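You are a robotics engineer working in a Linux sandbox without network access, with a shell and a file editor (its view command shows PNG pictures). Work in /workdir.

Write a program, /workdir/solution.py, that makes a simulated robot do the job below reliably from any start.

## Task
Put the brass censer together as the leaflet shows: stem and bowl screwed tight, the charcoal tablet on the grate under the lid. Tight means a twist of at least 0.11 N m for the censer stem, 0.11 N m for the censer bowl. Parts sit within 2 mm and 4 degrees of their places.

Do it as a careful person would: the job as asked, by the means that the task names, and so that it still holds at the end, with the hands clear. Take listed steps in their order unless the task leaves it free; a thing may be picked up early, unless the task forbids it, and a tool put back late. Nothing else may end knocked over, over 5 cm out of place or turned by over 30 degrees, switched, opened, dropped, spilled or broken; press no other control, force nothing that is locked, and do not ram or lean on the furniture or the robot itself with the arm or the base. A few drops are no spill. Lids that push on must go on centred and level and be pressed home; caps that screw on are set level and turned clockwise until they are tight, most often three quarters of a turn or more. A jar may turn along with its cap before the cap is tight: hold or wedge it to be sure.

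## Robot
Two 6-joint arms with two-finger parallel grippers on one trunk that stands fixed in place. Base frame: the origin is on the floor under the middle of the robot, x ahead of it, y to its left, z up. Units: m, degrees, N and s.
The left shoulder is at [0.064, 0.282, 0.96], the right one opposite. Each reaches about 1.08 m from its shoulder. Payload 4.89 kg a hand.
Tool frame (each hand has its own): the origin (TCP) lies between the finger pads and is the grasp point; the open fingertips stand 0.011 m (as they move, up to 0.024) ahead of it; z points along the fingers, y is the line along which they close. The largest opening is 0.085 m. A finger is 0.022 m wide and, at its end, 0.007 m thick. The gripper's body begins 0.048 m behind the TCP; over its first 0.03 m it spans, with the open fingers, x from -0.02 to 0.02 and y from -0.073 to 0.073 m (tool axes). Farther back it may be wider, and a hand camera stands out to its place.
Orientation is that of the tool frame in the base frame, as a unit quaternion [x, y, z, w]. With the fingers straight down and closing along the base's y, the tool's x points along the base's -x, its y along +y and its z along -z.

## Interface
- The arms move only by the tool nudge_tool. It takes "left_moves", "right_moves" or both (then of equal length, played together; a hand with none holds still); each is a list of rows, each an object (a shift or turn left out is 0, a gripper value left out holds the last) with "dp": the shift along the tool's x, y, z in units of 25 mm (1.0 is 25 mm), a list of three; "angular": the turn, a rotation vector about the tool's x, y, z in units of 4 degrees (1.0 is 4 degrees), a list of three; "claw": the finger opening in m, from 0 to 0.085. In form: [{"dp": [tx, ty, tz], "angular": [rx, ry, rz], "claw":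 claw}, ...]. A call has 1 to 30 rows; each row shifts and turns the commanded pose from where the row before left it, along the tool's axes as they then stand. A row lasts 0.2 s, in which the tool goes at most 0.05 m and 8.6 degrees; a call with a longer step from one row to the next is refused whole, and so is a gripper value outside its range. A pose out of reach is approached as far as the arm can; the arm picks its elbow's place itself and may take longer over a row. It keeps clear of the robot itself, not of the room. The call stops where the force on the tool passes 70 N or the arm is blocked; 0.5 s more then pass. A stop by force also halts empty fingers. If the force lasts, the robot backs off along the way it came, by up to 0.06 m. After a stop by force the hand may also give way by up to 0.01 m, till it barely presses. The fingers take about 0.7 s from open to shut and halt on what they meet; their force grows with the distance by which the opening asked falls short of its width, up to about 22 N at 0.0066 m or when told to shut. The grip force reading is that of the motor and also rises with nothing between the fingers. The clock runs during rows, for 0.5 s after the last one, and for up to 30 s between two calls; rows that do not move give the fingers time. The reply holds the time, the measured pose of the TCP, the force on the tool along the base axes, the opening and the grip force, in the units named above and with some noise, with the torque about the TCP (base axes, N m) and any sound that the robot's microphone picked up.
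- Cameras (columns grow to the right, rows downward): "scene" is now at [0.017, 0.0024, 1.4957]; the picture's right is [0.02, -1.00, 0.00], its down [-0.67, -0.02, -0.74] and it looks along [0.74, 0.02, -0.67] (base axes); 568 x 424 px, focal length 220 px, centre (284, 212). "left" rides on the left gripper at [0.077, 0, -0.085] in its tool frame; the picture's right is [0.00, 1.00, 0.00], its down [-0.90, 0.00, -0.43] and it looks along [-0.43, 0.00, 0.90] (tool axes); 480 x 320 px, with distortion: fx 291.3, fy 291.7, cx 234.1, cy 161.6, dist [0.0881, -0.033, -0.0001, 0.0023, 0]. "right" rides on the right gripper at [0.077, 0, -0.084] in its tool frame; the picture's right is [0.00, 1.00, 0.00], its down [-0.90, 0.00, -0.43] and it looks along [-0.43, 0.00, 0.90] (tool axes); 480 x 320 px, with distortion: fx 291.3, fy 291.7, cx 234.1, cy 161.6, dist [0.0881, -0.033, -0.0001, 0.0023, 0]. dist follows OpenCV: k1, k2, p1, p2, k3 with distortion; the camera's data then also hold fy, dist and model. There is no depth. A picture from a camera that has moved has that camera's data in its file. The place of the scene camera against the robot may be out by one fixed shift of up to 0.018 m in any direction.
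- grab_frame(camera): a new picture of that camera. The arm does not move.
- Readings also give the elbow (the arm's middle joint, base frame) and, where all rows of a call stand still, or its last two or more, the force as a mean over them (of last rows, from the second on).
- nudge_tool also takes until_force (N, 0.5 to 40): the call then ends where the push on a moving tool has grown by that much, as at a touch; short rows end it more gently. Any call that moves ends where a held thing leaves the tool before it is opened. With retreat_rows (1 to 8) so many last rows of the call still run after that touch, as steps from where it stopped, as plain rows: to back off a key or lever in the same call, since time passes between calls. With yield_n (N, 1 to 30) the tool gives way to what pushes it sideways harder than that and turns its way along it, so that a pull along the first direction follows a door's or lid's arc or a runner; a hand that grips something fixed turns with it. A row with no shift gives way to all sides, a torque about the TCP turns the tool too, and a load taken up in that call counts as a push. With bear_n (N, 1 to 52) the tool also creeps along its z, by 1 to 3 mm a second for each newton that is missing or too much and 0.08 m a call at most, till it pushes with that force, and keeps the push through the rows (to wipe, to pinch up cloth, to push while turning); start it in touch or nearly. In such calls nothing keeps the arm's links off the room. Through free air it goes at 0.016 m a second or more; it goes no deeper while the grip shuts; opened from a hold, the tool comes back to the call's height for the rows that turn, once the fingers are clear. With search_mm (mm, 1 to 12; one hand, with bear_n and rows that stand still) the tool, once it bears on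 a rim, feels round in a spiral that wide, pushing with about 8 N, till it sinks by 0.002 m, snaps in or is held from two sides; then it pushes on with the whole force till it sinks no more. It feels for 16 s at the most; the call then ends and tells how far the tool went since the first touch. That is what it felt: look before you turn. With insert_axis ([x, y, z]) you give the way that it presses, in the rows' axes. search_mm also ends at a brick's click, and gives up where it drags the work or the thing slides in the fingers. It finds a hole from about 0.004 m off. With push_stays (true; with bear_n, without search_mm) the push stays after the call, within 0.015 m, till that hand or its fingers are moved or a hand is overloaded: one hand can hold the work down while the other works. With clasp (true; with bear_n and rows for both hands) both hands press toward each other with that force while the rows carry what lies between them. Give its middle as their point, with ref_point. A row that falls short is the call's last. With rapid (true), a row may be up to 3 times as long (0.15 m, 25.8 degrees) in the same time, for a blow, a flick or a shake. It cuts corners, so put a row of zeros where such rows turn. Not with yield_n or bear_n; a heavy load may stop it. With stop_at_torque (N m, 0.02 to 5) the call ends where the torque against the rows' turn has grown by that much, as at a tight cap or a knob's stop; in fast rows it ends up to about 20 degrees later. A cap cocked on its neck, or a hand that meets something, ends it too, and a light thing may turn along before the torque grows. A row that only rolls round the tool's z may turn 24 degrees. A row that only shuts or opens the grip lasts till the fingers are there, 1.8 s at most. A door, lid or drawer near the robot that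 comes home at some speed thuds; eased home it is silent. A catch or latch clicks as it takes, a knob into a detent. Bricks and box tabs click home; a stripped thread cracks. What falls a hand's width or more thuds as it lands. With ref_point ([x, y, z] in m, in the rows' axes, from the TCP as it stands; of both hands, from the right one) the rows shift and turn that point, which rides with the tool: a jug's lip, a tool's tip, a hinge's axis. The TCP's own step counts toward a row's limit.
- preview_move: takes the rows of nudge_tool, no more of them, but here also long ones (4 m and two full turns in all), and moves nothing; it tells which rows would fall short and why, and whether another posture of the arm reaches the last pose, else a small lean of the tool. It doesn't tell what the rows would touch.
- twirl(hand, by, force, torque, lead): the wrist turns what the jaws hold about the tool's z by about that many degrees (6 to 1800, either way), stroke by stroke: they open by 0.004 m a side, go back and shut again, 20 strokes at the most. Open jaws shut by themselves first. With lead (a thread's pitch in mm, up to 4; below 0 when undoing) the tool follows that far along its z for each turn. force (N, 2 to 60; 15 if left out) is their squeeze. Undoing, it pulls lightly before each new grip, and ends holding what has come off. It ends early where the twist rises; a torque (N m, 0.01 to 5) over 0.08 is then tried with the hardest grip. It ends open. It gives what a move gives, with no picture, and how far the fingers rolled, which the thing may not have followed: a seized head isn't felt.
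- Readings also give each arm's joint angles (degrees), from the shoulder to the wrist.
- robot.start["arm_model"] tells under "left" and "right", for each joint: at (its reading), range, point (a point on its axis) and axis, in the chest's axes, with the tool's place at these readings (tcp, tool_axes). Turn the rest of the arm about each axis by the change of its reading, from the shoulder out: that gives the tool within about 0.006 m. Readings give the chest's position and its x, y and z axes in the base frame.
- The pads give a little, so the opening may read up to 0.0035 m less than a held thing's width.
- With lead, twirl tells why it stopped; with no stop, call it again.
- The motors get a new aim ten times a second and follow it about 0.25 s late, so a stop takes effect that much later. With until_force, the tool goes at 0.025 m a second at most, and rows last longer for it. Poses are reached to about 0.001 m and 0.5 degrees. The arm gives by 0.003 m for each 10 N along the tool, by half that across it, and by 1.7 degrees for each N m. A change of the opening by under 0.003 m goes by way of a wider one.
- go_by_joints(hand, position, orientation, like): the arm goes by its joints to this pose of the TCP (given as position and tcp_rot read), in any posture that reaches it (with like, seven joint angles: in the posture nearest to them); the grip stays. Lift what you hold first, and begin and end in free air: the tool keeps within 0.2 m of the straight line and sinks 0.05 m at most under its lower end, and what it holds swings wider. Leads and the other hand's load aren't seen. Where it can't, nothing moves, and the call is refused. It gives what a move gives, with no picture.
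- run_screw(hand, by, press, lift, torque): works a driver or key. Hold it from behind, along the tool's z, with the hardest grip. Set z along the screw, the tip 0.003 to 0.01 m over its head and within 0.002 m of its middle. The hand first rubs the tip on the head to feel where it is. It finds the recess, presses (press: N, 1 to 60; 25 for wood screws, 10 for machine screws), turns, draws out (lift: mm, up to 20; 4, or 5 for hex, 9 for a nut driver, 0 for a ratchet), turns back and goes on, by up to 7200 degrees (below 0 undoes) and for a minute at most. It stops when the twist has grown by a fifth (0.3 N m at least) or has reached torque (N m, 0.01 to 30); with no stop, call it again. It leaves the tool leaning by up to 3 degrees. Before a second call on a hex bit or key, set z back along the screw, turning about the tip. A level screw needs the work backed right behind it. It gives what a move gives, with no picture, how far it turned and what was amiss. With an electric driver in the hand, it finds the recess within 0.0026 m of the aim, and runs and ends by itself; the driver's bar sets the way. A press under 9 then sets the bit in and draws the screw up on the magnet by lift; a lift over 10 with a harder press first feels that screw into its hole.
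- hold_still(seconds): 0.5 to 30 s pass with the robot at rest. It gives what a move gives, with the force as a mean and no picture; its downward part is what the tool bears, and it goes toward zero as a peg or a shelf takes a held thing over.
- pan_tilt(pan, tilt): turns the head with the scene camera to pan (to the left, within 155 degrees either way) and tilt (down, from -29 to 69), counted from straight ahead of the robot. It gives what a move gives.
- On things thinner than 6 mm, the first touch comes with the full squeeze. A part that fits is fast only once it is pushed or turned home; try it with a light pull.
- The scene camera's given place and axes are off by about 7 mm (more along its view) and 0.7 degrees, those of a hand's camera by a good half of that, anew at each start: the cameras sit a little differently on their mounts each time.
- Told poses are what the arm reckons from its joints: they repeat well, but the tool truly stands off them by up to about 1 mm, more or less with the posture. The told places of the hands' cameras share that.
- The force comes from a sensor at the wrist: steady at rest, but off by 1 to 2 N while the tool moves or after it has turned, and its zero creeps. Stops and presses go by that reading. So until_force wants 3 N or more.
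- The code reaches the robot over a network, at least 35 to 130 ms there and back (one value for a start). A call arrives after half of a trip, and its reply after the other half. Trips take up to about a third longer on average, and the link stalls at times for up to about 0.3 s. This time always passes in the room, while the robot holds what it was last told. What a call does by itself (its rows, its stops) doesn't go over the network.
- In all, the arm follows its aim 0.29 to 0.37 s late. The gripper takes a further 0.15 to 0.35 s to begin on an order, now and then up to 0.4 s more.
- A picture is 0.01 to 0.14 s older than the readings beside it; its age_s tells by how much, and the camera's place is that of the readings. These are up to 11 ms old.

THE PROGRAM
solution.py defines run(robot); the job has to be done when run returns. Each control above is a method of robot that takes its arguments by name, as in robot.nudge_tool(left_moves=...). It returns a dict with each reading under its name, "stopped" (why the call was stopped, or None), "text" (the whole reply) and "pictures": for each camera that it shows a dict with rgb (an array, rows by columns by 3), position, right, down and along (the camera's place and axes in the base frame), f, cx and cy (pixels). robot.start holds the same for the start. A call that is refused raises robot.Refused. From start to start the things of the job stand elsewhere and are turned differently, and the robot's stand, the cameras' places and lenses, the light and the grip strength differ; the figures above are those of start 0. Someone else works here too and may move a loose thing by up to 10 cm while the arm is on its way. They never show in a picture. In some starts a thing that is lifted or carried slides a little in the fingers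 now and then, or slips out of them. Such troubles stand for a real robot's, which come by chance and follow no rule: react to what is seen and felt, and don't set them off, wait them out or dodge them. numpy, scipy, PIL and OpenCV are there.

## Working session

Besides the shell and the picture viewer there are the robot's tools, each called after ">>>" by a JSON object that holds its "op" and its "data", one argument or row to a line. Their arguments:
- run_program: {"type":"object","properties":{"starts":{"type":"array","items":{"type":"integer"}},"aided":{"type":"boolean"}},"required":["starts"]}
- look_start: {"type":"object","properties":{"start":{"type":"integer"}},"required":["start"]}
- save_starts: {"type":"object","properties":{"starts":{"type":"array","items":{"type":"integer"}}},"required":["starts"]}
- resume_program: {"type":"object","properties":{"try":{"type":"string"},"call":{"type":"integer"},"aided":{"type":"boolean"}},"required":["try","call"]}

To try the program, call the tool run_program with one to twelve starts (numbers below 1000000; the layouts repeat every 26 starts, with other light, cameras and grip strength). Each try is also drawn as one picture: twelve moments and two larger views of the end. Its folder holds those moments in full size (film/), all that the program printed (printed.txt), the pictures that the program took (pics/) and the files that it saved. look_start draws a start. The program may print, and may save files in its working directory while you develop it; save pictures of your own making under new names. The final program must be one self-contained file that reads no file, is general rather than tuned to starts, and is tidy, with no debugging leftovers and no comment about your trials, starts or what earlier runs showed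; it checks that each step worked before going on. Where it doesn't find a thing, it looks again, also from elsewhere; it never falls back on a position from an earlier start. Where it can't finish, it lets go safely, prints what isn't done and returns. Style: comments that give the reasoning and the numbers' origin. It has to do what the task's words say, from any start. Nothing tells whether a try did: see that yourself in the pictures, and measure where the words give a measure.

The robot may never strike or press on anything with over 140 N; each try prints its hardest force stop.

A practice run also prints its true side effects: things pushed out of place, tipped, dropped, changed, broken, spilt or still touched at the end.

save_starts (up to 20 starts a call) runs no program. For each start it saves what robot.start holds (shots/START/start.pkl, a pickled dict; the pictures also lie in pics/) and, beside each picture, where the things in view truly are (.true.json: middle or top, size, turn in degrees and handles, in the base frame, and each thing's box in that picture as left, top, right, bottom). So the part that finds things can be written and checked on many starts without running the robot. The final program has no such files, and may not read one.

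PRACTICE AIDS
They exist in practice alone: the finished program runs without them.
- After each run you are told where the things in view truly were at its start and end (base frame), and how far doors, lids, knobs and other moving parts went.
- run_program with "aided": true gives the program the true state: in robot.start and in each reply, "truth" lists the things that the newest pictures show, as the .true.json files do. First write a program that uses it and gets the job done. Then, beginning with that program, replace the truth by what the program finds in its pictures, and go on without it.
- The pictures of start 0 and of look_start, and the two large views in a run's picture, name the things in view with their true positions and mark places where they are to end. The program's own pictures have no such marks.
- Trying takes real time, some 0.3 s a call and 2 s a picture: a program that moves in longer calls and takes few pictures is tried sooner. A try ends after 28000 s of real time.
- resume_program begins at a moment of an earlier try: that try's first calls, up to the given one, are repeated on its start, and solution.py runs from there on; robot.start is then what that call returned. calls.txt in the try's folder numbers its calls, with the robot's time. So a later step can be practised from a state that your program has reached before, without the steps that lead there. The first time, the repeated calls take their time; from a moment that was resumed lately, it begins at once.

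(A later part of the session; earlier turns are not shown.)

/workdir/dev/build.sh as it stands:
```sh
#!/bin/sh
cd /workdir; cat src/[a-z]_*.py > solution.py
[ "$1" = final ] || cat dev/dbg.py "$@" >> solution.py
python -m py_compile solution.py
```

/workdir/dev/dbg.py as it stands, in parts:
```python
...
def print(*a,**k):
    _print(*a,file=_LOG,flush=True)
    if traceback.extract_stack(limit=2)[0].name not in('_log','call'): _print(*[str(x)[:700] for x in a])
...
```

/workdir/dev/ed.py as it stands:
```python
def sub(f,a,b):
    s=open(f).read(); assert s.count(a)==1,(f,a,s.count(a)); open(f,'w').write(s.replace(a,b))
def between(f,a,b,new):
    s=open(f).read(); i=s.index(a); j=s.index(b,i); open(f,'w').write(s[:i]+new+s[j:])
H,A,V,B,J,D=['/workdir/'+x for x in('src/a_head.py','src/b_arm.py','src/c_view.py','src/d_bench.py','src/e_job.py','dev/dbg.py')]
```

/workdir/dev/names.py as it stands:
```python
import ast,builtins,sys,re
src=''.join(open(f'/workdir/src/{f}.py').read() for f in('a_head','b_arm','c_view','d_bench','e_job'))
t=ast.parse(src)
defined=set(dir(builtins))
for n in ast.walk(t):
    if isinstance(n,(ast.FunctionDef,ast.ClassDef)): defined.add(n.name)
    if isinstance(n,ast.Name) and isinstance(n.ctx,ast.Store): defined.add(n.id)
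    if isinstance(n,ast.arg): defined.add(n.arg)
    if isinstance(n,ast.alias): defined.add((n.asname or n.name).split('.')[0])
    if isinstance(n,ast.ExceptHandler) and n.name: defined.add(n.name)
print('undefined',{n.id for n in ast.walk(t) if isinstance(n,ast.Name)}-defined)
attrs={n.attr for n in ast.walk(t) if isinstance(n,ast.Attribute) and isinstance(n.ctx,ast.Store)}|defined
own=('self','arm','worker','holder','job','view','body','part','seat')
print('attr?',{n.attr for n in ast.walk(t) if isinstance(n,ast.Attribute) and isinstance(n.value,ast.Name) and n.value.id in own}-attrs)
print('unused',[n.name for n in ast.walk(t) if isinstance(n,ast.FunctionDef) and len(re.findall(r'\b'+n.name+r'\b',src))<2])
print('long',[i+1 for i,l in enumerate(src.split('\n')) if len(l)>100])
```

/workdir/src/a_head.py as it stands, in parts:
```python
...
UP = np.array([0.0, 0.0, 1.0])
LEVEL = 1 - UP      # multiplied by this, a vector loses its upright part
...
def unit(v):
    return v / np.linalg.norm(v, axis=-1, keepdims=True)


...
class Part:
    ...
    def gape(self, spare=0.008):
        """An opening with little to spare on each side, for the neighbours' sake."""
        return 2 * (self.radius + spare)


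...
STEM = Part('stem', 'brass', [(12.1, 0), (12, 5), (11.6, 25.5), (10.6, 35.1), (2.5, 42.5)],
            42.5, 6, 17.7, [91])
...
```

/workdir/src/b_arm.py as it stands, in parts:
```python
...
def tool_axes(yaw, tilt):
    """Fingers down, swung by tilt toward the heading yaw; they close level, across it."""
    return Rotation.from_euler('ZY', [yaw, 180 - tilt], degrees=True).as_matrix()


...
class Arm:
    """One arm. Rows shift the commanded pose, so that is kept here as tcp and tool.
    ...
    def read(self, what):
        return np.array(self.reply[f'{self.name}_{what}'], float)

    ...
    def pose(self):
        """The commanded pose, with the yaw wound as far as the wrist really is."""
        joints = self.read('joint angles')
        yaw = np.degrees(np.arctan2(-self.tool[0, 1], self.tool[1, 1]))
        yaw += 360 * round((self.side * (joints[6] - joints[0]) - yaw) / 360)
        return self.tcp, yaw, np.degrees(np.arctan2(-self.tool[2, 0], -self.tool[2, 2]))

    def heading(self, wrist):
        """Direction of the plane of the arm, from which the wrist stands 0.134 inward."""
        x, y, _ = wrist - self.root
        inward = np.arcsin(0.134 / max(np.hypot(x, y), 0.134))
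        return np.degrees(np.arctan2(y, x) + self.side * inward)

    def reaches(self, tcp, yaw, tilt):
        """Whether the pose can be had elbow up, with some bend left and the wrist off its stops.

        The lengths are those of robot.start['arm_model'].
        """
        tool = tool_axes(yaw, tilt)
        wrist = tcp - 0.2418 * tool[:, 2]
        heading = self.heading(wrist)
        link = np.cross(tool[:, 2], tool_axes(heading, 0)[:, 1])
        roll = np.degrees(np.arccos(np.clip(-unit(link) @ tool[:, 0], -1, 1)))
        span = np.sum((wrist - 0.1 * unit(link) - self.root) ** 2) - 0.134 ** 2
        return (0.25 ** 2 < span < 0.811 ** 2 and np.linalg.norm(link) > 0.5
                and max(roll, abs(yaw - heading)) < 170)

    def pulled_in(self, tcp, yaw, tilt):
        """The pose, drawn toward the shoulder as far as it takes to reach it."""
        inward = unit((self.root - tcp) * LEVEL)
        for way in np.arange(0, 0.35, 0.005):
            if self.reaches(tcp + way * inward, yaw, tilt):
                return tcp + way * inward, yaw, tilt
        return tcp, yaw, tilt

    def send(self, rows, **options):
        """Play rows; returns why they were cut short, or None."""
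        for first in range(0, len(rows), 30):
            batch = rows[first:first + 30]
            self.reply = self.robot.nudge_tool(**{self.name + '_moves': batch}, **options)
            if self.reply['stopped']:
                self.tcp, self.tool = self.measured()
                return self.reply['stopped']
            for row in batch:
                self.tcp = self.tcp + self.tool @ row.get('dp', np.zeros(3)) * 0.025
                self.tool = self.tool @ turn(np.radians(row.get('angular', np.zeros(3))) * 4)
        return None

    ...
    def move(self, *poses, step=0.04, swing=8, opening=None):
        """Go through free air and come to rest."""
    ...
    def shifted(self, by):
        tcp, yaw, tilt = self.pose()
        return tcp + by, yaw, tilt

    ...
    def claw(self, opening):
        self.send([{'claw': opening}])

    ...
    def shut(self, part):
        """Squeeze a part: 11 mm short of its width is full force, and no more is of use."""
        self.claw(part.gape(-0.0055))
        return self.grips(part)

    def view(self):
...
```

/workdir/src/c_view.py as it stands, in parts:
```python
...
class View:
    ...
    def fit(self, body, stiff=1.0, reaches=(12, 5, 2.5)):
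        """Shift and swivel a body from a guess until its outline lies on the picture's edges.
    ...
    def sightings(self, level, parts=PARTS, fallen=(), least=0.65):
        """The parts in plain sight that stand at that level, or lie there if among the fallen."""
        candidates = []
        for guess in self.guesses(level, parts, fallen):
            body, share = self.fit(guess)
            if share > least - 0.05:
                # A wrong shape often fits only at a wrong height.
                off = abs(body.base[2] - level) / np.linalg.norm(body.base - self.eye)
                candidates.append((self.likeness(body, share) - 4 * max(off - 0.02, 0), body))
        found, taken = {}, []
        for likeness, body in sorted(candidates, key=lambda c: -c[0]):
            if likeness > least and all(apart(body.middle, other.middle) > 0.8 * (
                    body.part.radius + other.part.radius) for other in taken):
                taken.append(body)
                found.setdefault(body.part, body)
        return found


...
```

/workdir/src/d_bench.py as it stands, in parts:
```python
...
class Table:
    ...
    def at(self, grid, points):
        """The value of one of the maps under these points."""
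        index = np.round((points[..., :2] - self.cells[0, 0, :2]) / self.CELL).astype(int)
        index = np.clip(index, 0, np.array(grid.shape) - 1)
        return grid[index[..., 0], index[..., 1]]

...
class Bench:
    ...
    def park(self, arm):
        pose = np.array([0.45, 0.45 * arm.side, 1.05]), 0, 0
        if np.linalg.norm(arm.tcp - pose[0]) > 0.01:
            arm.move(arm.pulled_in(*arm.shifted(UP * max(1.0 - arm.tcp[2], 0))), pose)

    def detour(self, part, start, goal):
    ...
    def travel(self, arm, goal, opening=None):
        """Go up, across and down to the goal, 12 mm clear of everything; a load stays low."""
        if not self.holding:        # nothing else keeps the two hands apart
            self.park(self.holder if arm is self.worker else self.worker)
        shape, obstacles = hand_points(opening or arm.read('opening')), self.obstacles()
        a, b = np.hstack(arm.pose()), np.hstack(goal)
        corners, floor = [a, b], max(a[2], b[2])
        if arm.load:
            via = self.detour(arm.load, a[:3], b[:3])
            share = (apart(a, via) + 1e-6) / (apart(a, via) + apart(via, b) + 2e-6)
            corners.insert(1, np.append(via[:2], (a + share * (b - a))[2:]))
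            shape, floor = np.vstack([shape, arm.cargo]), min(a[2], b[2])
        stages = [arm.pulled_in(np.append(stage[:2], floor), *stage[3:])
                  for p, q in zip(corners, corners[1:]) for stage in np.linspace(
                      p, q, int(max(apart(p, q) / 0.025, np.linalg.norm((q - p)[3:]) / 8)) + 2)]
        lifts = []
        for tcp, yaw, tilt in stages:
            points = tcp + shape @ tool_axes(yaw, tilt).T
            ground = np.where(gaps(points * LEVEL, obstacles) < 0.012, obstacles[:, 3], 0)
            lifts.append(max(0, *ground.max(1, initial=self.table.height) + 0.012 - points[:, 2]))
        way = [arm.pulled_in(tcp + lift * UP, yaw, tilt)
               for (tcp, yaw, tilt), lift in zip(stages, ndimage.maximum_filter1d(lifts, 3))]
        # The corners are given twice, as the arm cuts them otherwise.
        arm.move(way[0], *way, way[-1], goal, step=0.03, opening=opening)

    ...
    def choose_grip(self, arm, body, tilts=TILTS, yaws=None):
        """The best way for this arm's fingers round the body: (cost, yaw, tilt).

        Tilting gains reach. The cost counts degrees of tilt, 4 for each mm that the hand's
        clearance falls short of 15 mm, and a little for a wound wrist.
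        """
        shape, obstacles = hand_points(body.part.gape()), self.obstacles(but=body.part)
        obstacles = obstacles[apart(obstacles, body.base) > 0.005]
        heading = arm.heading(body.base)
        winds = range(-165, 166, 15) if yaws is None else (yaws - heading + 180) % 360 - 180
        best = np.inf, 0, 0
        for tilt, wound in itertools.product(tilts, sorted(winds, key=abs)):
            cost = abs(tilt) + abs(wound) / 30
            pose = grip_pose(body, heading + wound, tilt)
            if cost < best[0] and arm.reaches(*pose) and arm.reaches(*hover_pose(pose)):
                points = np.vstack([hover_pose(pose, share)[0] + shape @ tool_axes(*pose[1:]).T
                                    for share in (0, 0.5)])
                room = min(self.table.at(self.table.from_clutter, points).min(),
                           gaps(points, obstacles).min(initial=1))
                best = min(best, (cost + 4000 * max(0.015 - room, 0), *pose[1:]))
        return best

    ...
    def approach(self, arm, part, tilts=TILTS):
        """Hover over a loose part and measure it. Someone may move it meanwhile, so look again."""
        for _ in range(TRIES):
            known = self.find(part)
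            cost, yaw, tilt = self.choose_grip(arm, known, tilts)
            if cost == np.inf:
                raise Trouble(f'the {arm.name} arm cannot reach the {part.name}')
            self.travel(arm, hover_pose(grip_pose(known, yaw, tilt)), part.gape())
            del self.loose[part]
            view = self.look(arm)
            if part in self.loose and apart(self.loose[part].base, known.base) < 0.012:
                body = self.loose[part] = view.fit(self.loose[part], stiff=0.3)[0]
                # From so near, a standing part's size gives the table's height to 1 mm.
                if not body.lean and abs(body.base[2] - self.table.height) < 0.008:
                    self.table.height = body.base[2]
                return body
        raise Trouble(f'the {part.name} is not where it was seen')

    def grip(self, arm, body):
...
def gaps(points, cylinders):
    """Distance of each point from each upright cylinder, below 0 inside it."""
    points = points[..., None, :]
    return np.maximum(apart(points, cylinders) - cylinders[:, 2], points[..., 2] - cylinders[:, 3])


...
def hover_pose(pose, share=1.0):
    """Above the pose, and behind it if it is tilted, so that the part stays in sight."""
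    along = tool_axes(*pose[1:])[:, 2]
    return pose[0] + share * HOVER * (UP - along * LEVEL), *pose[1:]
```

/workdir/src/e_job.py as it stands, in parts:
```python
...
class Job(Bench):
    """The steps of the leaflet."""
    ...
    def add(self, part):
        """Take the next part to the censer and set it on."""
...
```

```bash
cd /workdir; cp -r src dev/src_023; f(){ grep -v '^      \.\|  !\|inhand\|fit approach\|free_hands' runs/023_start$1/log.txt | awk '!($3=="truth" && $1<25)' | cut -c1-135; }; echo == 17; f 17; echo == 4; f 4; echo == 6; f 6
```

```text
== 17
  21.3 #15 choose_site -> [635.0, -100.0, 739.5]
TOPPLE tablet
  21.3 #15 >> pick left tablet (45) 
  31.2 #17   look v6 (tablet[732.4, 112.6, 740.2]) ()
  35.8 #19   fit grip v7 tablet[732.2, 112.9, 740.5] d [-0.8, 0.7, -0.2] 0.6
  39.9 #23   fit check_load v8 tablet[731.2, 113.4, 760.5] d [0.1, -0.4, 0.0] 0.8571
  39.9 #23 >> set_down left {swing:-90}
  44.3 #24 >> put_down left 
  50.9 #28   look v9 () ()
  50.9 #29   look v10 (tablet[716.4, 191.7, 739.7] L90 H112) ()
  50.9 #29 >> stand_up tablet 
  50.9 #29 >> unhold 
  55.0 #31   look v11 (tablet[717.4, 192.5, 739.5] L90 H113) ()
  63.1 #34   fit grip v12 tablet[717.8, 192.4, 738.7] L90 H113 d [-1.2, -0.4, 1.4] 0.9167
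  66.0 #36 >> set_down left {swing:-90}
  70.4 #37 >> put_down left 
  76.3 #41   look v13 (tablet[725.7, 182.1, 740.2]) ()
  80.3 #43   look v14 (tablet[726.0, 182.9, 740.3]) ()
TOPPLE stem
  80.3 #43 >> pick left stem (45) 
  83.8 #45   look v15 (stem[631.6, 105.4, 738.9]) ()
  88.5 #47   fit grip v16 stem[632.2, 105.2, 738.5] d [0.6, 0.1, 0.5] 0.65
  91.2 #50   fit check_load v17 stem[632.7, 105.3, 759.2] d [0.4, -0.1, -0.0] 0.9545
  91.2 #50 >> set_down left {swing:-90}
  96.1 #51 >> put_down left 
 102.0 #55   look v18 () ()
 102.0 #56   look v19 (stem[656.2, 102.1, 737.3] L91 H43) ()
 102.0 #56 >> stand_up stem 
 102.0 #56 >> unhold 
 106.3 #58   look v20 (stem[658.3, 101.7, 736.4] L91 H42) ()
 114.8 #61   fit grip v21 stem[659.4, 101.4, 734.0] L91 H42 d [-3.1, 0.9, 0.5] 0.55
 119.9 #65 >> set_down left {swing:91}
 124.6 #66 >> put_down left 
 130.9 #70   look v22 (stem[628.9, 103.6, 738.2]) ()
 134.5 #72   look v23 (stem[626.2, 104.2, 739.0]) ()
Stopped: harness done.
 138.2 #74 >> unhold 
Not done: foot, stem, bowl, grate, tablet, lid.
 141.7 #75 END
== 4
  21.1 #15 choose_site -> [690.0, 170.0, 740.2]
TOPPLE bowl
  21.1 #15 >> pick right bowl (45) 
  32.2 #18   look v6 (bowl[691.5, 86.9, 740.1]) ()
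  36.5 #20   fit grip v7 bowl[691.6, 86.9, 740.0] d [2.1, 1.5, -0.6] 0.9167
  41.5 #25   fit check_load v8 bowl[693.7, 88.6, 759.8] d [0.4, 0.3, 0.0] 1
  41.5 #25 >> set_down right {swing:-113}
  49.7 #27 >> put_down right 
  56.3 #31   look v9 (bowl[918.8, -157.4, 741.1]) ()
  56.3 #32   look v10 (bowl[918.9, -157.5, 741.1]) ()
  56.3 #32 >> stand_up bowl 
  62.9 #34   look v11 (bowl[918.4, -157.4, 740.7]) ()
Stopped: harness done.
  66.4 #36 >> unhold 
Not done: foot, stem, bowl, grate, tablet, lid.
  70.8 #37 END
== 6
  22.0 #15 choose_site -> [685.0, 50.0, 736.6]
TOPPLE grate
  22.0 #15 >> pick left grate (45) 
  32.0 #17   look v6 (tablet[935.7, 181.0, 735.6] foot[890.6, 98.9, 737.0] grate[709.2, 133.8, 739.4] stem[815.8, 63.1, 735.0]) ()
  36.5 #19   fit grip v7 grate[708.6, 133.9, 739.8] d [1.3, 0.0, 0.7] 0.9667
  40.6 #23   fit check_load v8 grate[709.0, 133.7, 759.9] d [-0.3, 1.0, 0.0] 0.85
  40.6 #23 >> set_down left {swing:-113}
  48.5 #25 >> put_down left 
  53.9 #29   look v9 (tablet[919.7, 179.3, 739.1] foot[882.3, 99.3, 739.0] grate[845.2, 353.2, 741.3]) ()
  53.9 #30   look v10 (grate[845.2, 353.2, 741.3] L180 H0) ()
  53.9 #30 >> stand_up grate 
  53.9 #30 >> unhold 
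  60.3 #32   look v11 (grate[845.2, 352.3, 741.4] L180 H0) ()
  68.1 #35   fit grip v12 grate[845.1, 352.3, 741.8] L180 H0 d [1.4, -0.7, -1.3] 0.8667
  73.3 #39 >> set_down left {swing:-113}
  81.7 #41 >> put_down left 
  89.0 #45   look v13 (grate[808.2, 378.6, 741.1]) ()
  98.8 #48   look v14 (grate[808.3, 377.9, 741.4]) ()
TOPPLE tablet
  98.8 #48 >> pick left tablet (45) 
 103.0 #50   look v15 (stem[801.2, 62.4, 737.7] tablet[918.3, 180.1, 740.0]) ()
 107.5 #52   fit grip v16 tablet[918.7, 179.2, 739.4] d [0.1, -0.2, 0.5] 0.9667
 112.9 #57   fit check_load v17 tablet[918.3, 179.1, 759.8] d [0.3, -0.7, 0.0] 0.8529
 112.9 #57 >> set_down left {swing:-90}
 119.4 #58 >> put_down left 
 126.0 #62   look v18 () ()
 126.0 #63   look v19 (tablet[883.4, 227.0, 738.7] L90 H70) ()
 126.0 #63 >> stand_up tablet 
 126.0 #63 >> unhold 
 130.4 #65   look v20 (tablet[884.4, 227.6, 738.1] L90 H70) ()
 138.9 #68   fit grip v21 tablet[885.0, 227.6, 736.9] L90 H70 d [-1.5, 0.1, 0.6] 0.9167
 143.1 #71 >> set_down left {swing:90}
 147.5 #72 >> put_down left 
 153.6 #76   look v22 (tablet[864.8, 225.4, 739.1]) ()
 157.5 #78   look v23 (tablet[864.6, 224.9, 739.2]) ()
Stopped: harness done.
 160.9 #80 >> unhold 
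Not done: foot, stem, bowl, grate, tablet, lid.
 164.9 #81 END
```

```bash
cd /workdir; g(){ n=$(grep -n "out of reach" runs/023_start$1/log.txt | head -1 | cut -d: -f1); sed -n "$((n-$2)),$((n+8))p" runs/023_start$1/log.txt | grep -v "truth\|inhand" | cut -c1-150; }; g 0 26; echo; g 14 10; tail -3 runs/023_start0/calls.txt | cut -c1-600
```

```text
 204.8 #99   fit approach v39 lid[800.7, 179.1, 740.5] d [0.1, -0.0, -0.0] 1
      . 100 l 18 [0.7942, 0.1792, 0.7707] 0.1 [-0.1, 0.2, 0.1] -0.03 0.074 0.0
 209.6 #101   fit grip v40 lid[800.8, 179.1, 740.4] d [0.4, 0.1, 0.2] 0.9744
      . 102 l 2 [0.7951, 0.1804, 0.7705] 0.0 [0.0, -0.3, -0.1] 0.02 0.074 0.1
      . 103 l 1 [0.795, 0.1804, 0.7705] 0.0 [-0.4, -0.2, -0.3] -0.02 0.0584 21.9
      . 104 l 3 [0.7949, 0.1804, 0.7906] 0.0 [-0.1, 0.0, -1.5] -0.02 0.0584 21.1
 213.6 #105   fit check_load v41 lid[801.2, 179.5, 760.7] d [-0.8, 0.1, 0.0] 0.9655
 213.6 #105 >> set_down left {swing:-113}
      . 106 l 28 [0.8166, 0.2, 0.7884] -146.2 [7.1, 6.7, 3.8] -0.04 0.0584 21.3
 220.1 #106 >> put_down left 
      . 107 l 15 [0.8117, 0.2002, 0.7971] -146.1 [0.4, -0.4, -0.7] 0.08 0.0584 21.7
 222.8 #107    ! {stopped:stopped in row 7 (left hand): the arm was blocked (forearm on something out hardest press of base, trunk or arm so far:79 N 
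      . 108 l 1 [0.8116, 0.2002, 0.7972] -146.1 [0.4, -0.2, 0.0] 0.06 0.074 0.1
 224.1 #108    ! {hardest press of base, trunk or arm so far:79 N stops so far:1}
      . 109 l 7 [0.765, 0.1616, 0.8624] -140.8 [0.7, -0.1, -0.2] 0.09 0.074 0.1
 226.3 #109    ! {hardest press of base, trunk or arm so far:79 N stops so far:1}
 226.3 #110   look v42 () ()
 226.3 #111   look v43 (lid[791.2, 196.3, 738.6] L121 H243) ()
 226.3 #111 >> stand_up lid 
 226.3 #111 >> unhold 
      . 112 l 24 [0.7666, 0.1625, 0.8622] -133.3 [0.0, 0.1, 0.6] 0.01 0.074 0.0
 228.4 #112    ! {hardest press of base, trunk or arm so far:79 N stops so far:1}
Trying again: the left arm did not arrive: out of reach.
 228.4 #112 >> free_hands 
      . 113 l 1 [0.7666, 0.1625, 0.8621] -133.3 [0.2, -0.1, 0.4] 0.04 0.084 0.0
 229.8 #113    ! {hardest press of base, trunk or arm so far:79 N stops so far:1}
      . 114 l 7 [0.7627, 0.1584, 0.8684] -132.6 [-0.2, -0.1, 0.3] -0.01 0.084 0.1
 230.7 #114    ! {hardest press of base, trunk or arm so far:79 N stops so far:1}
Trying again: the left arm did not arrive: out of reach.
 230.7 #114 >> free_hands 
      . 115 l 1 [0.7627, 0.1584, 0.8684] -132.6 [0.2, 0.2, 0.1] 0.0 0.084 0.0

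 212.2 #124    ! {hardest press of base, trunk or arm so far:81 N stops so far:1}
      . 125 r 7 [0.6987, 0.11, 0.8582] -143.2 [0.2, -0.5, 0.0] 0.04 0.0744 0.0
 214.3 #125    ! {hardest press of base, trunk or arm so far:81 N stops so far:1}
 214.3 #126   look v38 (stem[884.0, -156.7, 740.1] grate[731.9, 101.3, 741.5] L180 H0) ()
 214.3 #127   look v39 (grate[731.8, 101.2, 741.6] L180 H0) ()
 214.3 #127 >> stand_up grate 
 214.3 #127 >> unhold 
      . 128 r 24 [0.6996, 0.1095, 0.8586] -132.7 [-0.1, -0.1, -0.2] 0.01 0.0744 0.0
 217.7 #128    ! {hardest press of base, trunk or arm so far:81 N stops so far:1}
Trying again: the right arm did not arrive: out of reach.
 217.7 #128 >> free_hands 
      . 129 r 1 [0.6995, 0.1096, 0.8586] -132.7 [-0.5, 0.1, -0.6] 0.01 0.0844 0.1
 219.1 #129    ! {hardest press of base, trunk or arm so far:81 N stops so far:1}
      . 130 r 7 [0.6904, 0.1136, 0.8695] -131.7 [-0.4, -0.4, -0.3] 0.07 0.0844 0.1
 220.2 #130    ! {hardest press of base, trunk or arm so far:81 N stops so far:1}
Trying again: the right arm did not arrive: out of reach.
 220.2 #130 >> free_hands 
      . 131 r 1 [0.6903, 0.1137, 0.8696] -131.6 [-0.3, -0.4, -0.2] 0.07 0.0844 0.1
146 261.5 s nudge_tool
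147 262.4 s nudge_tool
148 263.4 s nudge_tool
```

View /workdir/runs/023_start0/film.png

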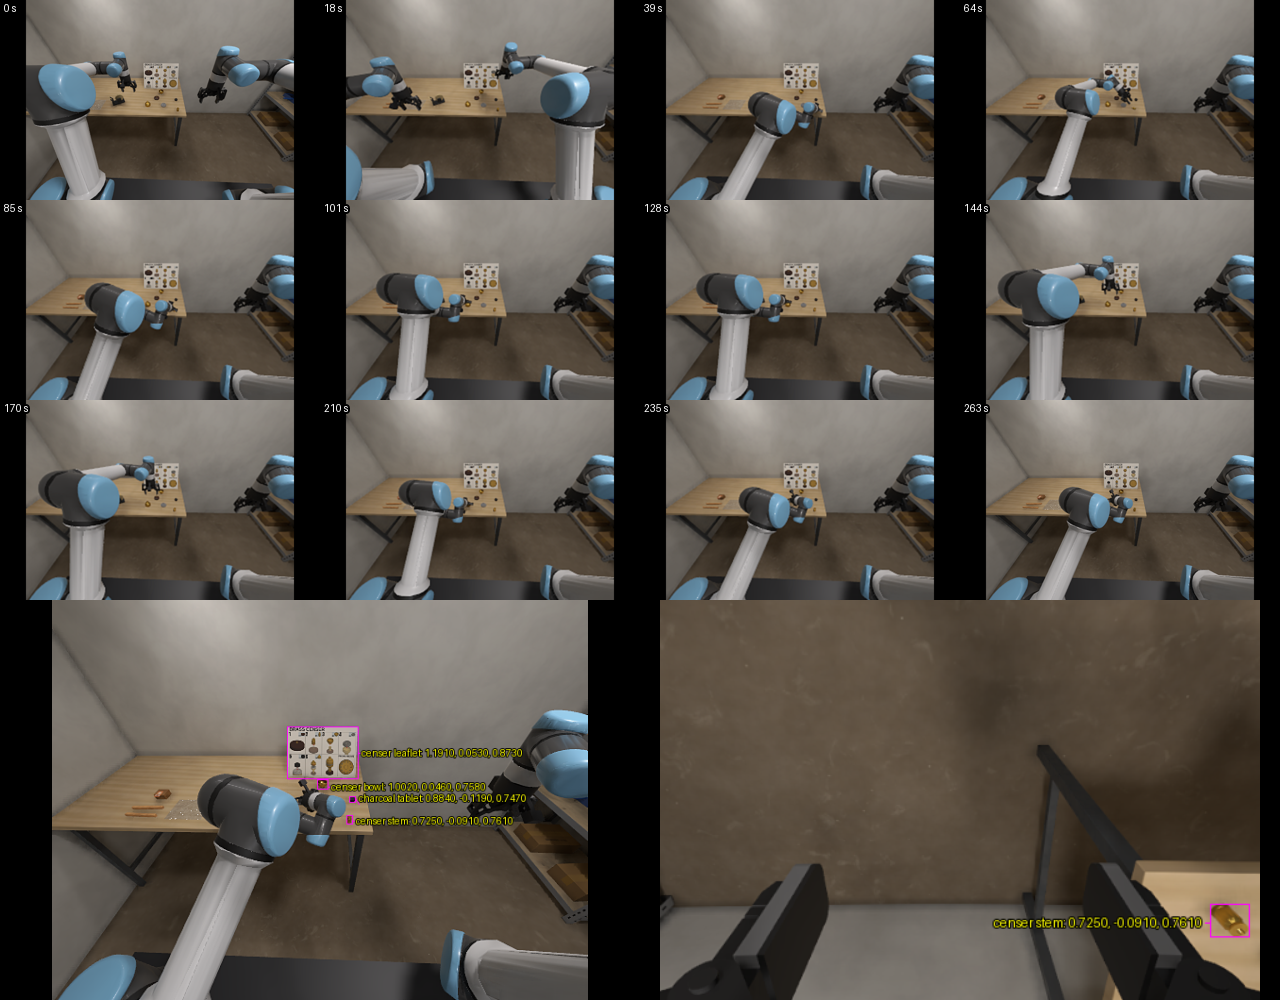

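```bash
cd /workdir; cat > dev/x.py <<'E'

def run(robot):
    a=Arm(robot,'left'); _print(a.pose(),a.read('joint angles'),a.reaches(*a.pose()))
    p=a.pulled_in(*a.shifted(UP*(1-a.tcp[2]))); _print(p)
    rows=a.rows([p,(np.array([.45,.45,1.05]),0,0)])
    _print(robot.preview_move(left_moves=rows)['text'][:600])
    r=robot.nudge_tool(left_moves=rows); _print(r['text'][:500],r['left_joint angles'])
E
sh dev/build.sh dev/x.py
```

```text
(no output)
```

>>> {"op": "resume_program", "data": {
  "try": "023_start0",
  "call": 111
}}

```text
start 0: the program ran to its end; ended at 229 s after 2 calls; force stops 0; side effects: none; picture: runs/024_start0/film.png
truly, at the start (base frame, m): censer foot middle [0.91, 0.095, 0.752], turned 167.0 degrees; censer grate middle [0.793, 0.017, 0.75], turned 28.0 degrees; charcoal tablet middle [0.884, -0.119, 0.747], turned 178.0 degrees; pierced lid middle [0.8, 0.18, 0.767], turned -53.0 degrees; censer stem middle [0.727, -0.123, 0.761], turned 67.0 degrees; censer bowl middle [1.002, 0.046, 0.758], turned -97.0 degrees; long tape strip middle [0.805, 0.555, 0.827], its own corners [[0.806, 0.571, 0.845], [0.79, 0.562, 0.845], [0.803, 0.54, 0.809], [0.819, 0.549, 0.809]], 69% lying open; tape holder middle [0.836, 0.501, 0.791], turned -150.0 degrees
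truly, at the end (base frame, m): censer foot middle [0.91, 0.095, 0.752], turned 167.0 degrees; censer grate middle [0.793, 0.017, 0.75], turned 28.0 degrees; charcoal tablet middle [0.884, -0.119, 0.747], turned 178.0 degrees; pierced lid middle [0.788, 0.19, 0.762], turned 83.0 degrees; censer stem middle [0.725, -0.091, 0.761], turned 78.0 degrees; tape holder middle [0.836, 0.501, 0.791], turned -150.0 degrees; long tape strip middle [0.805, 0.555, 0.827], its own corners [[0.806, 0.571, 0.845], [0.79, 0.562, 0.845], [0.803, 0.54, 0.809], [0.819, 0.549, 0.809]], 69% lying open
(array([0.7654, 0.1617, 0.8626]), np.float64(-139.8721894862465), np.float64(-68.45007279422461)) [  25.6   56.3    0.    87.3  189.6  148.  -140.8] True
(array([0.7654, 0.1617, 1.    ]), np.float64(-139.8721894862465), np.float64(-68.45007279422461))
left hand would fall short: row 5, 6, 7, 8, 9, 10, 11, 12, 13, 14, 15, 16, 17, 18 (row 5: the arm would meet the robot's body; short by 0.014 m and 5.0 degrees; another posture of the arm reaches the last pose)
clock: 228.6
left_position: [0.7602, 0.1668, 1.0002]
left_tcp_rot: [0.775, 0.301, 0.519, -0.198]
left_wrist_force: [0.2, 0.0, 0.2]
left_wrist_torque: [0.0, 0.03, 0.03]
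left_opening: 0.074
left_grasp_force: 0.1
left_joint angles: [25.5, 41.6, 0.0, 88.5, 172.7, 148.6, -136.8]
left_elbow: [0.3121, 0.292, 1.278]
left hand out of reach, approached as far as the arm can: row 5 (row 5: the arm would meet the robot's body; short by 0.014 m and 5.0 degrees)
right_position: [0.4502, -0.4497, 1.0505]
right [25.5, 41.6, 0.0, 88.5, 172.7, 148.6, -136.8]
```

```bash
cd /workdir; cat > dev/x.py <<'E'

def run(robot):
    a=Arm(robot,'left')
    p=np.array([.7,.3,1.0]); a.move((a.tcp,a.pose()[1],0),(p,0,0))
    for fw in (0,30):
      for side in (40,45,50,55,-60):
        R=Rotation.from_euler('yx',[-fw,0],degrees=True).as_matrix()@Rotation.from_euler('x',side,degrees=True).as_matrix()@a.tool
        rows=[{'angular':(Rotation.from_matrix(a.tool.T@R).as_rotvec(degrees=True)/4).tolist()}]
        o=[]
        for sg in (1,-1): o.append(robot.preview_move(left_moves=rows+[{'angular':[0,0,sg*5]}]*8)['text'][:95].replace('left hand would fall short','')) 
        _print(fw,side,o)
E
sh dev/build.sh dev/x.py
```

```text
(no output)
```

>>> {"op": "resume_program", "data": {
  "try": "023_start0",
  "call": 111
}}

```text
start 0: the program ran to its end; ended at 235 s after 21 calls; force stops 0; side effects: none; picture: runs/025_start0/film.png
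truly, at the start (base frame, m): censer foot middle [0.91, 0.095, 0.752], turned 167.0 degrees; censer grate middle [0.793, 0.017, 0.75], turned 28.0 degrees; charcoal tablet middle [0.884, -0.119, 0.747], turned 178.0 degrees; pierced lid middle [0.8, 0.18, 0.767], turned -53.0 degrees; censer stem middle [0.727, -0.123, 0.761], turned 67.0 degrees; censer bowl middle [1.002, 0.046, 0.758], turned -97.0 degrees; long tape strip middle [0.805, 0.555, 0.827], its own corners [[0.806, 0.571, 0.845], [0.79, 0.562, 0.845], [0.803, 0.54, 0.809], [0.819, 0.549, 0.809]], 69% lying open; tape holder middle [0.836, 0.501, 0.791], turned -150.0 degrees
truly, at the end (base frame, m): censer foot middle [0.91, 0.095, 0.752], turned 167.0 degrees; censer grate middle [0.793, 0.017, 0.75], turned 28.0 degrees; charcoal tablet middle [0.884, -0.119, 0.747], turned 178.0 degrees; pierced lid middle [0.788, 0.19, 0.762], turned 83.0 degrees; censer stem middle [0.725, -0.091, 0.761], turned 78.0 degrees; censer bowl middle [1.002, 0.046, 0.758], turned -97.0 degrees; long tape strip middle [0.805, 0.555, 0.827], its own corners [[0.806, 0.571, 0.845], [0.79, 0.562, 0.845], [0.803, 0.54, 0.809], [0.819, 0.549, 0.809]], 69% lying open; tape holder middle [0.836, 0.501, 0.791], turned -150.0 degrees
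0 40 ['every row is in reach', 'every row is in reach']
0 45 ['every row is in reach', ': row 9 (row 9: joint 6 at its end (1 is at the shoulder); short by 0']
0 50 ['every row is in reach', ': row 9 (row 9: joint 6 at its end (1 is at the shoulder); short by 0']
0 55 ['every row is in reach', ': row 9 (row 9: joint 6 at its end (1 is at the shoulder); short by 0']
0 -60 [': row 9 (row 9: joint 6 at its end (1 is at the shoulder); short by 0', 'every row is in reach']
30 40 ['every row is in reach', 'every row is in reach']
30 45 ['every row is in reach', ': row 9 (row 9: joint 6 at its end (1 is at the shoulder); short by 0']
30 50 ['every row is in reach', ': row 9 (row 9: joint 6 at its end (1 is at the shoulder); short by 0']
30 55 [": row 8, 9 (row 8: the arm would meet the robot's body; short by 0.0 ", ": row 2, 3, 4, 5, 6, 7, 8, 9 (row 2: the arm would meet the robot's b"]
30 -60 [': row 8, 9 (row 8: joint 6 at its end (1 is at the shoulder); short b', 'every row is in reach']
```

```bash
cd /workdir/dev; cat > /tmp/e.py <<'E'
import sys; sys.path.insert(0,'/workdir/dev')
from ed import *
between(A,"    def reaches(","    def send(",'''    def posture(self, tcp, yaw, tilt):
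        """The forearm's end (abreast of the wrist), the link from there to the wrist, and outward.

        The lengths are those of robot.start['arm_model'].
        """
        along = tool_axes(yaw, tilt)[:, 2]
        wrist = tcp - 0.2418 * along
        across = tool_axes(self.heading(wrist), 0)[:, 1]
        link = unit(np.cross(along, across))
        return wrist - 0.1 * link, link, self.side * across

    def reaches(self, tcp, yaw, tilt):
        """Whether the pose can be had elbow up, with some bend left and the wrist off its stops.

        A hand that leans outward by over 50 degrees meets its own forearm.
        """
        end, link, outward = self.posture(tcp, yaw, tilt)
        x, _, z = tool_axes(yaw, tilt).T
        roll = np.degrees(np.arccos(np.clip(-link @ x, -1, 1)))
        span = np.sum((end - self.root) ** 2) - 0.134 ** 2
        return (0.25 ** 2 < span < 0.811 ** 2 and -0.87 < z @ outward < 0.72
                and max(roll, abs(yaw - self.heading(end))) < 170)

    def outline(self, shape, tcp, yaw, tilt):
        """The hand's points in that pose, and some under the forearm's end, 0.06 in radius."""
        end, _, outward = self.posture(tcp, yaw, tilt)
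        heel = [end + out * outward + ahead * np.cross(outward, UP) - 0.06 * UP
                for out in np.arange(-0.04, 0.2, 0.04) for ahead in (-0.03, 0.03)]
        return np.vstack([tcp + shape @ tool_axes(yaw, tilt).T, heel])

    def pulled_in(self, tcp, yaw, tilt):
        """The pose, drawn toward the shoulder, or else upright, as far as it takes to reach it."""
        inward = unit((self.root - tcp) * LEVEL)
        for ease, way in itertools.product((1, 0.85, 0.65), np.arange(0, 0.35, 0.005)):
            if self.reaches(tcp + way * inward, yaw, ease * tilt):
                return tcp + way * inward, yaw, ease * tilt
        return tcp, yaw, tilt

''')
sub(B,'''        for tcp, yaw, tilt in stages:
            points = tcp + shape @ tool_axes(yaw, tilt).T
''','''        for stage in stages:
            points = arm.outline(shape, *stage)
''')
sub(B,'''                points = np.vstack([hover_pose(pose, share)[0] + shape @ tool_axes(*pose[1:]).T
                                    for share in (0, 0.5)])
                room = min(self.table.at(self.table.from_clutter, points).min(),
                           gaps(points, obstacles).min(initial=1))
                best = min(best, (cost + 4000 * max(0.015 - room, 0), *pose[1:]))
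''','''                points = np.vstack([arm.outline(shape, *hover_pose(pose, up)) for up in (0, 0.5)])
                room = min(self.table.at(self.table.from_clutter, points).min(),
                           gaps(points, obstacles).min(initial=1))
                if points[:, 2].min() > body.base[2]:
                    best = min(best, (cost + 4000 * max(0.015 - room, 0), *pose[1:]))
''')
sub(B,'''            arm.move(arm.pulled_in(*arm.shifted(UP * max(1.0 - arm.tcp[2], 0))), pose)
''','''            tcp, yaw, tilt = arm.shifted(UP * max(1.0 - arm.tcp[2], 0))
            arm.move(*(arm.pulled_in(tcp, yaw, share * tilt) for share in (1, 0.5, 0)), pose)
''')
sub(V,"            body, share = self.fit(guess)\n","            body, share = self.fit(guess, stiff=10 if guess.lean % 180 else 1)\n")
sub(B,'''                body = self.loose[part] = view.fit(self.loose[part], stiff=0.3)[0]
                # From so near, a standing part's size gives the table's height to 1 mm.
                if not body.lean and abs(body.base[2] - self.table.height) < 0.008:
                    self.table.height = body.base[2]
                return body
''','''                body = self.loose[part]
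                if not body.lean:       # from so near, its size gives the table's height to 1 mm
                    body = self.loose[part] = view.fit(body, stiff=0.3)[0]
                    if abs(body.base[2] - self.table.height) < 0.008:
                        self.table.height = body.base[2]
                return body
''')
E
python /tmp/e.py; grep -n "from_clutter" ../src/*.py; cat > h2.py <<'E'

# ---- harness: let each part fall once near the censer
_travel=Job.travel; _fell=set()
def _tr(self,arm,goal,opening=None):
    if arm.load and sys._getframe(1).f_code.co_name=='add' and arm.load not in _fell:
        p=arm.load; _fell.add(p)
        rng=np.random.default_rng(int(abs(arm.tcp).sum()*1e5)); a=rng.uniform(0,6.28); r=rng.uniform(0,1)**.7*(p.radius+.025)
        _travel(self,arm,(goal[0]+[r*np.cos(a),r*np.sin(a),.008 if p is STEM else 0],*goal[1:]))
        arm.claw(p.gape(.003)); print('DROP',p.name,round(r*1e3)); arm.shut(p)
    _travel(self,arm,goal,opening)
Job.travel=_tr
MISHAPS=12
E
sh build.sh dev/h2.py; python names.py
```

```text
../src/d_bench.py:27:        self.from_clutter = ndimage.distance_transform_edt(~clutter) * self.CELL
../src/d_bench.py:183:        cost[1:] += 0.01 + (self.table.at(self.table.from_clutter, ways[1:]) < 0.13)
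../src/d_bench.py:229:                room = min(self.table.at(self.table.from_clutter, points).min(),
../src/e_job.py:50:                 and self.table.at(self.table.from_clutter, site) > 0.12
undefined set()
attr? set()
unused ['run']
long []
```

```bash
cd /workdir/dev; cat > /tmp/e.py <<'E'
import sys; sys.path.insert(0,'/workdir/dev')
from ed import *
sub(B,'''                room = min(self.table.at(self.table.from_clutter, points).min(),
''','''                low = points[points[:, 2] < body.base[2] + 0.17]
                room = min(self.table.at(self.table.from_clutter, low).min(),
''')
E
python /tmp/e.py; sh build.sh dev/h2.py
```

```text
(no output)
```

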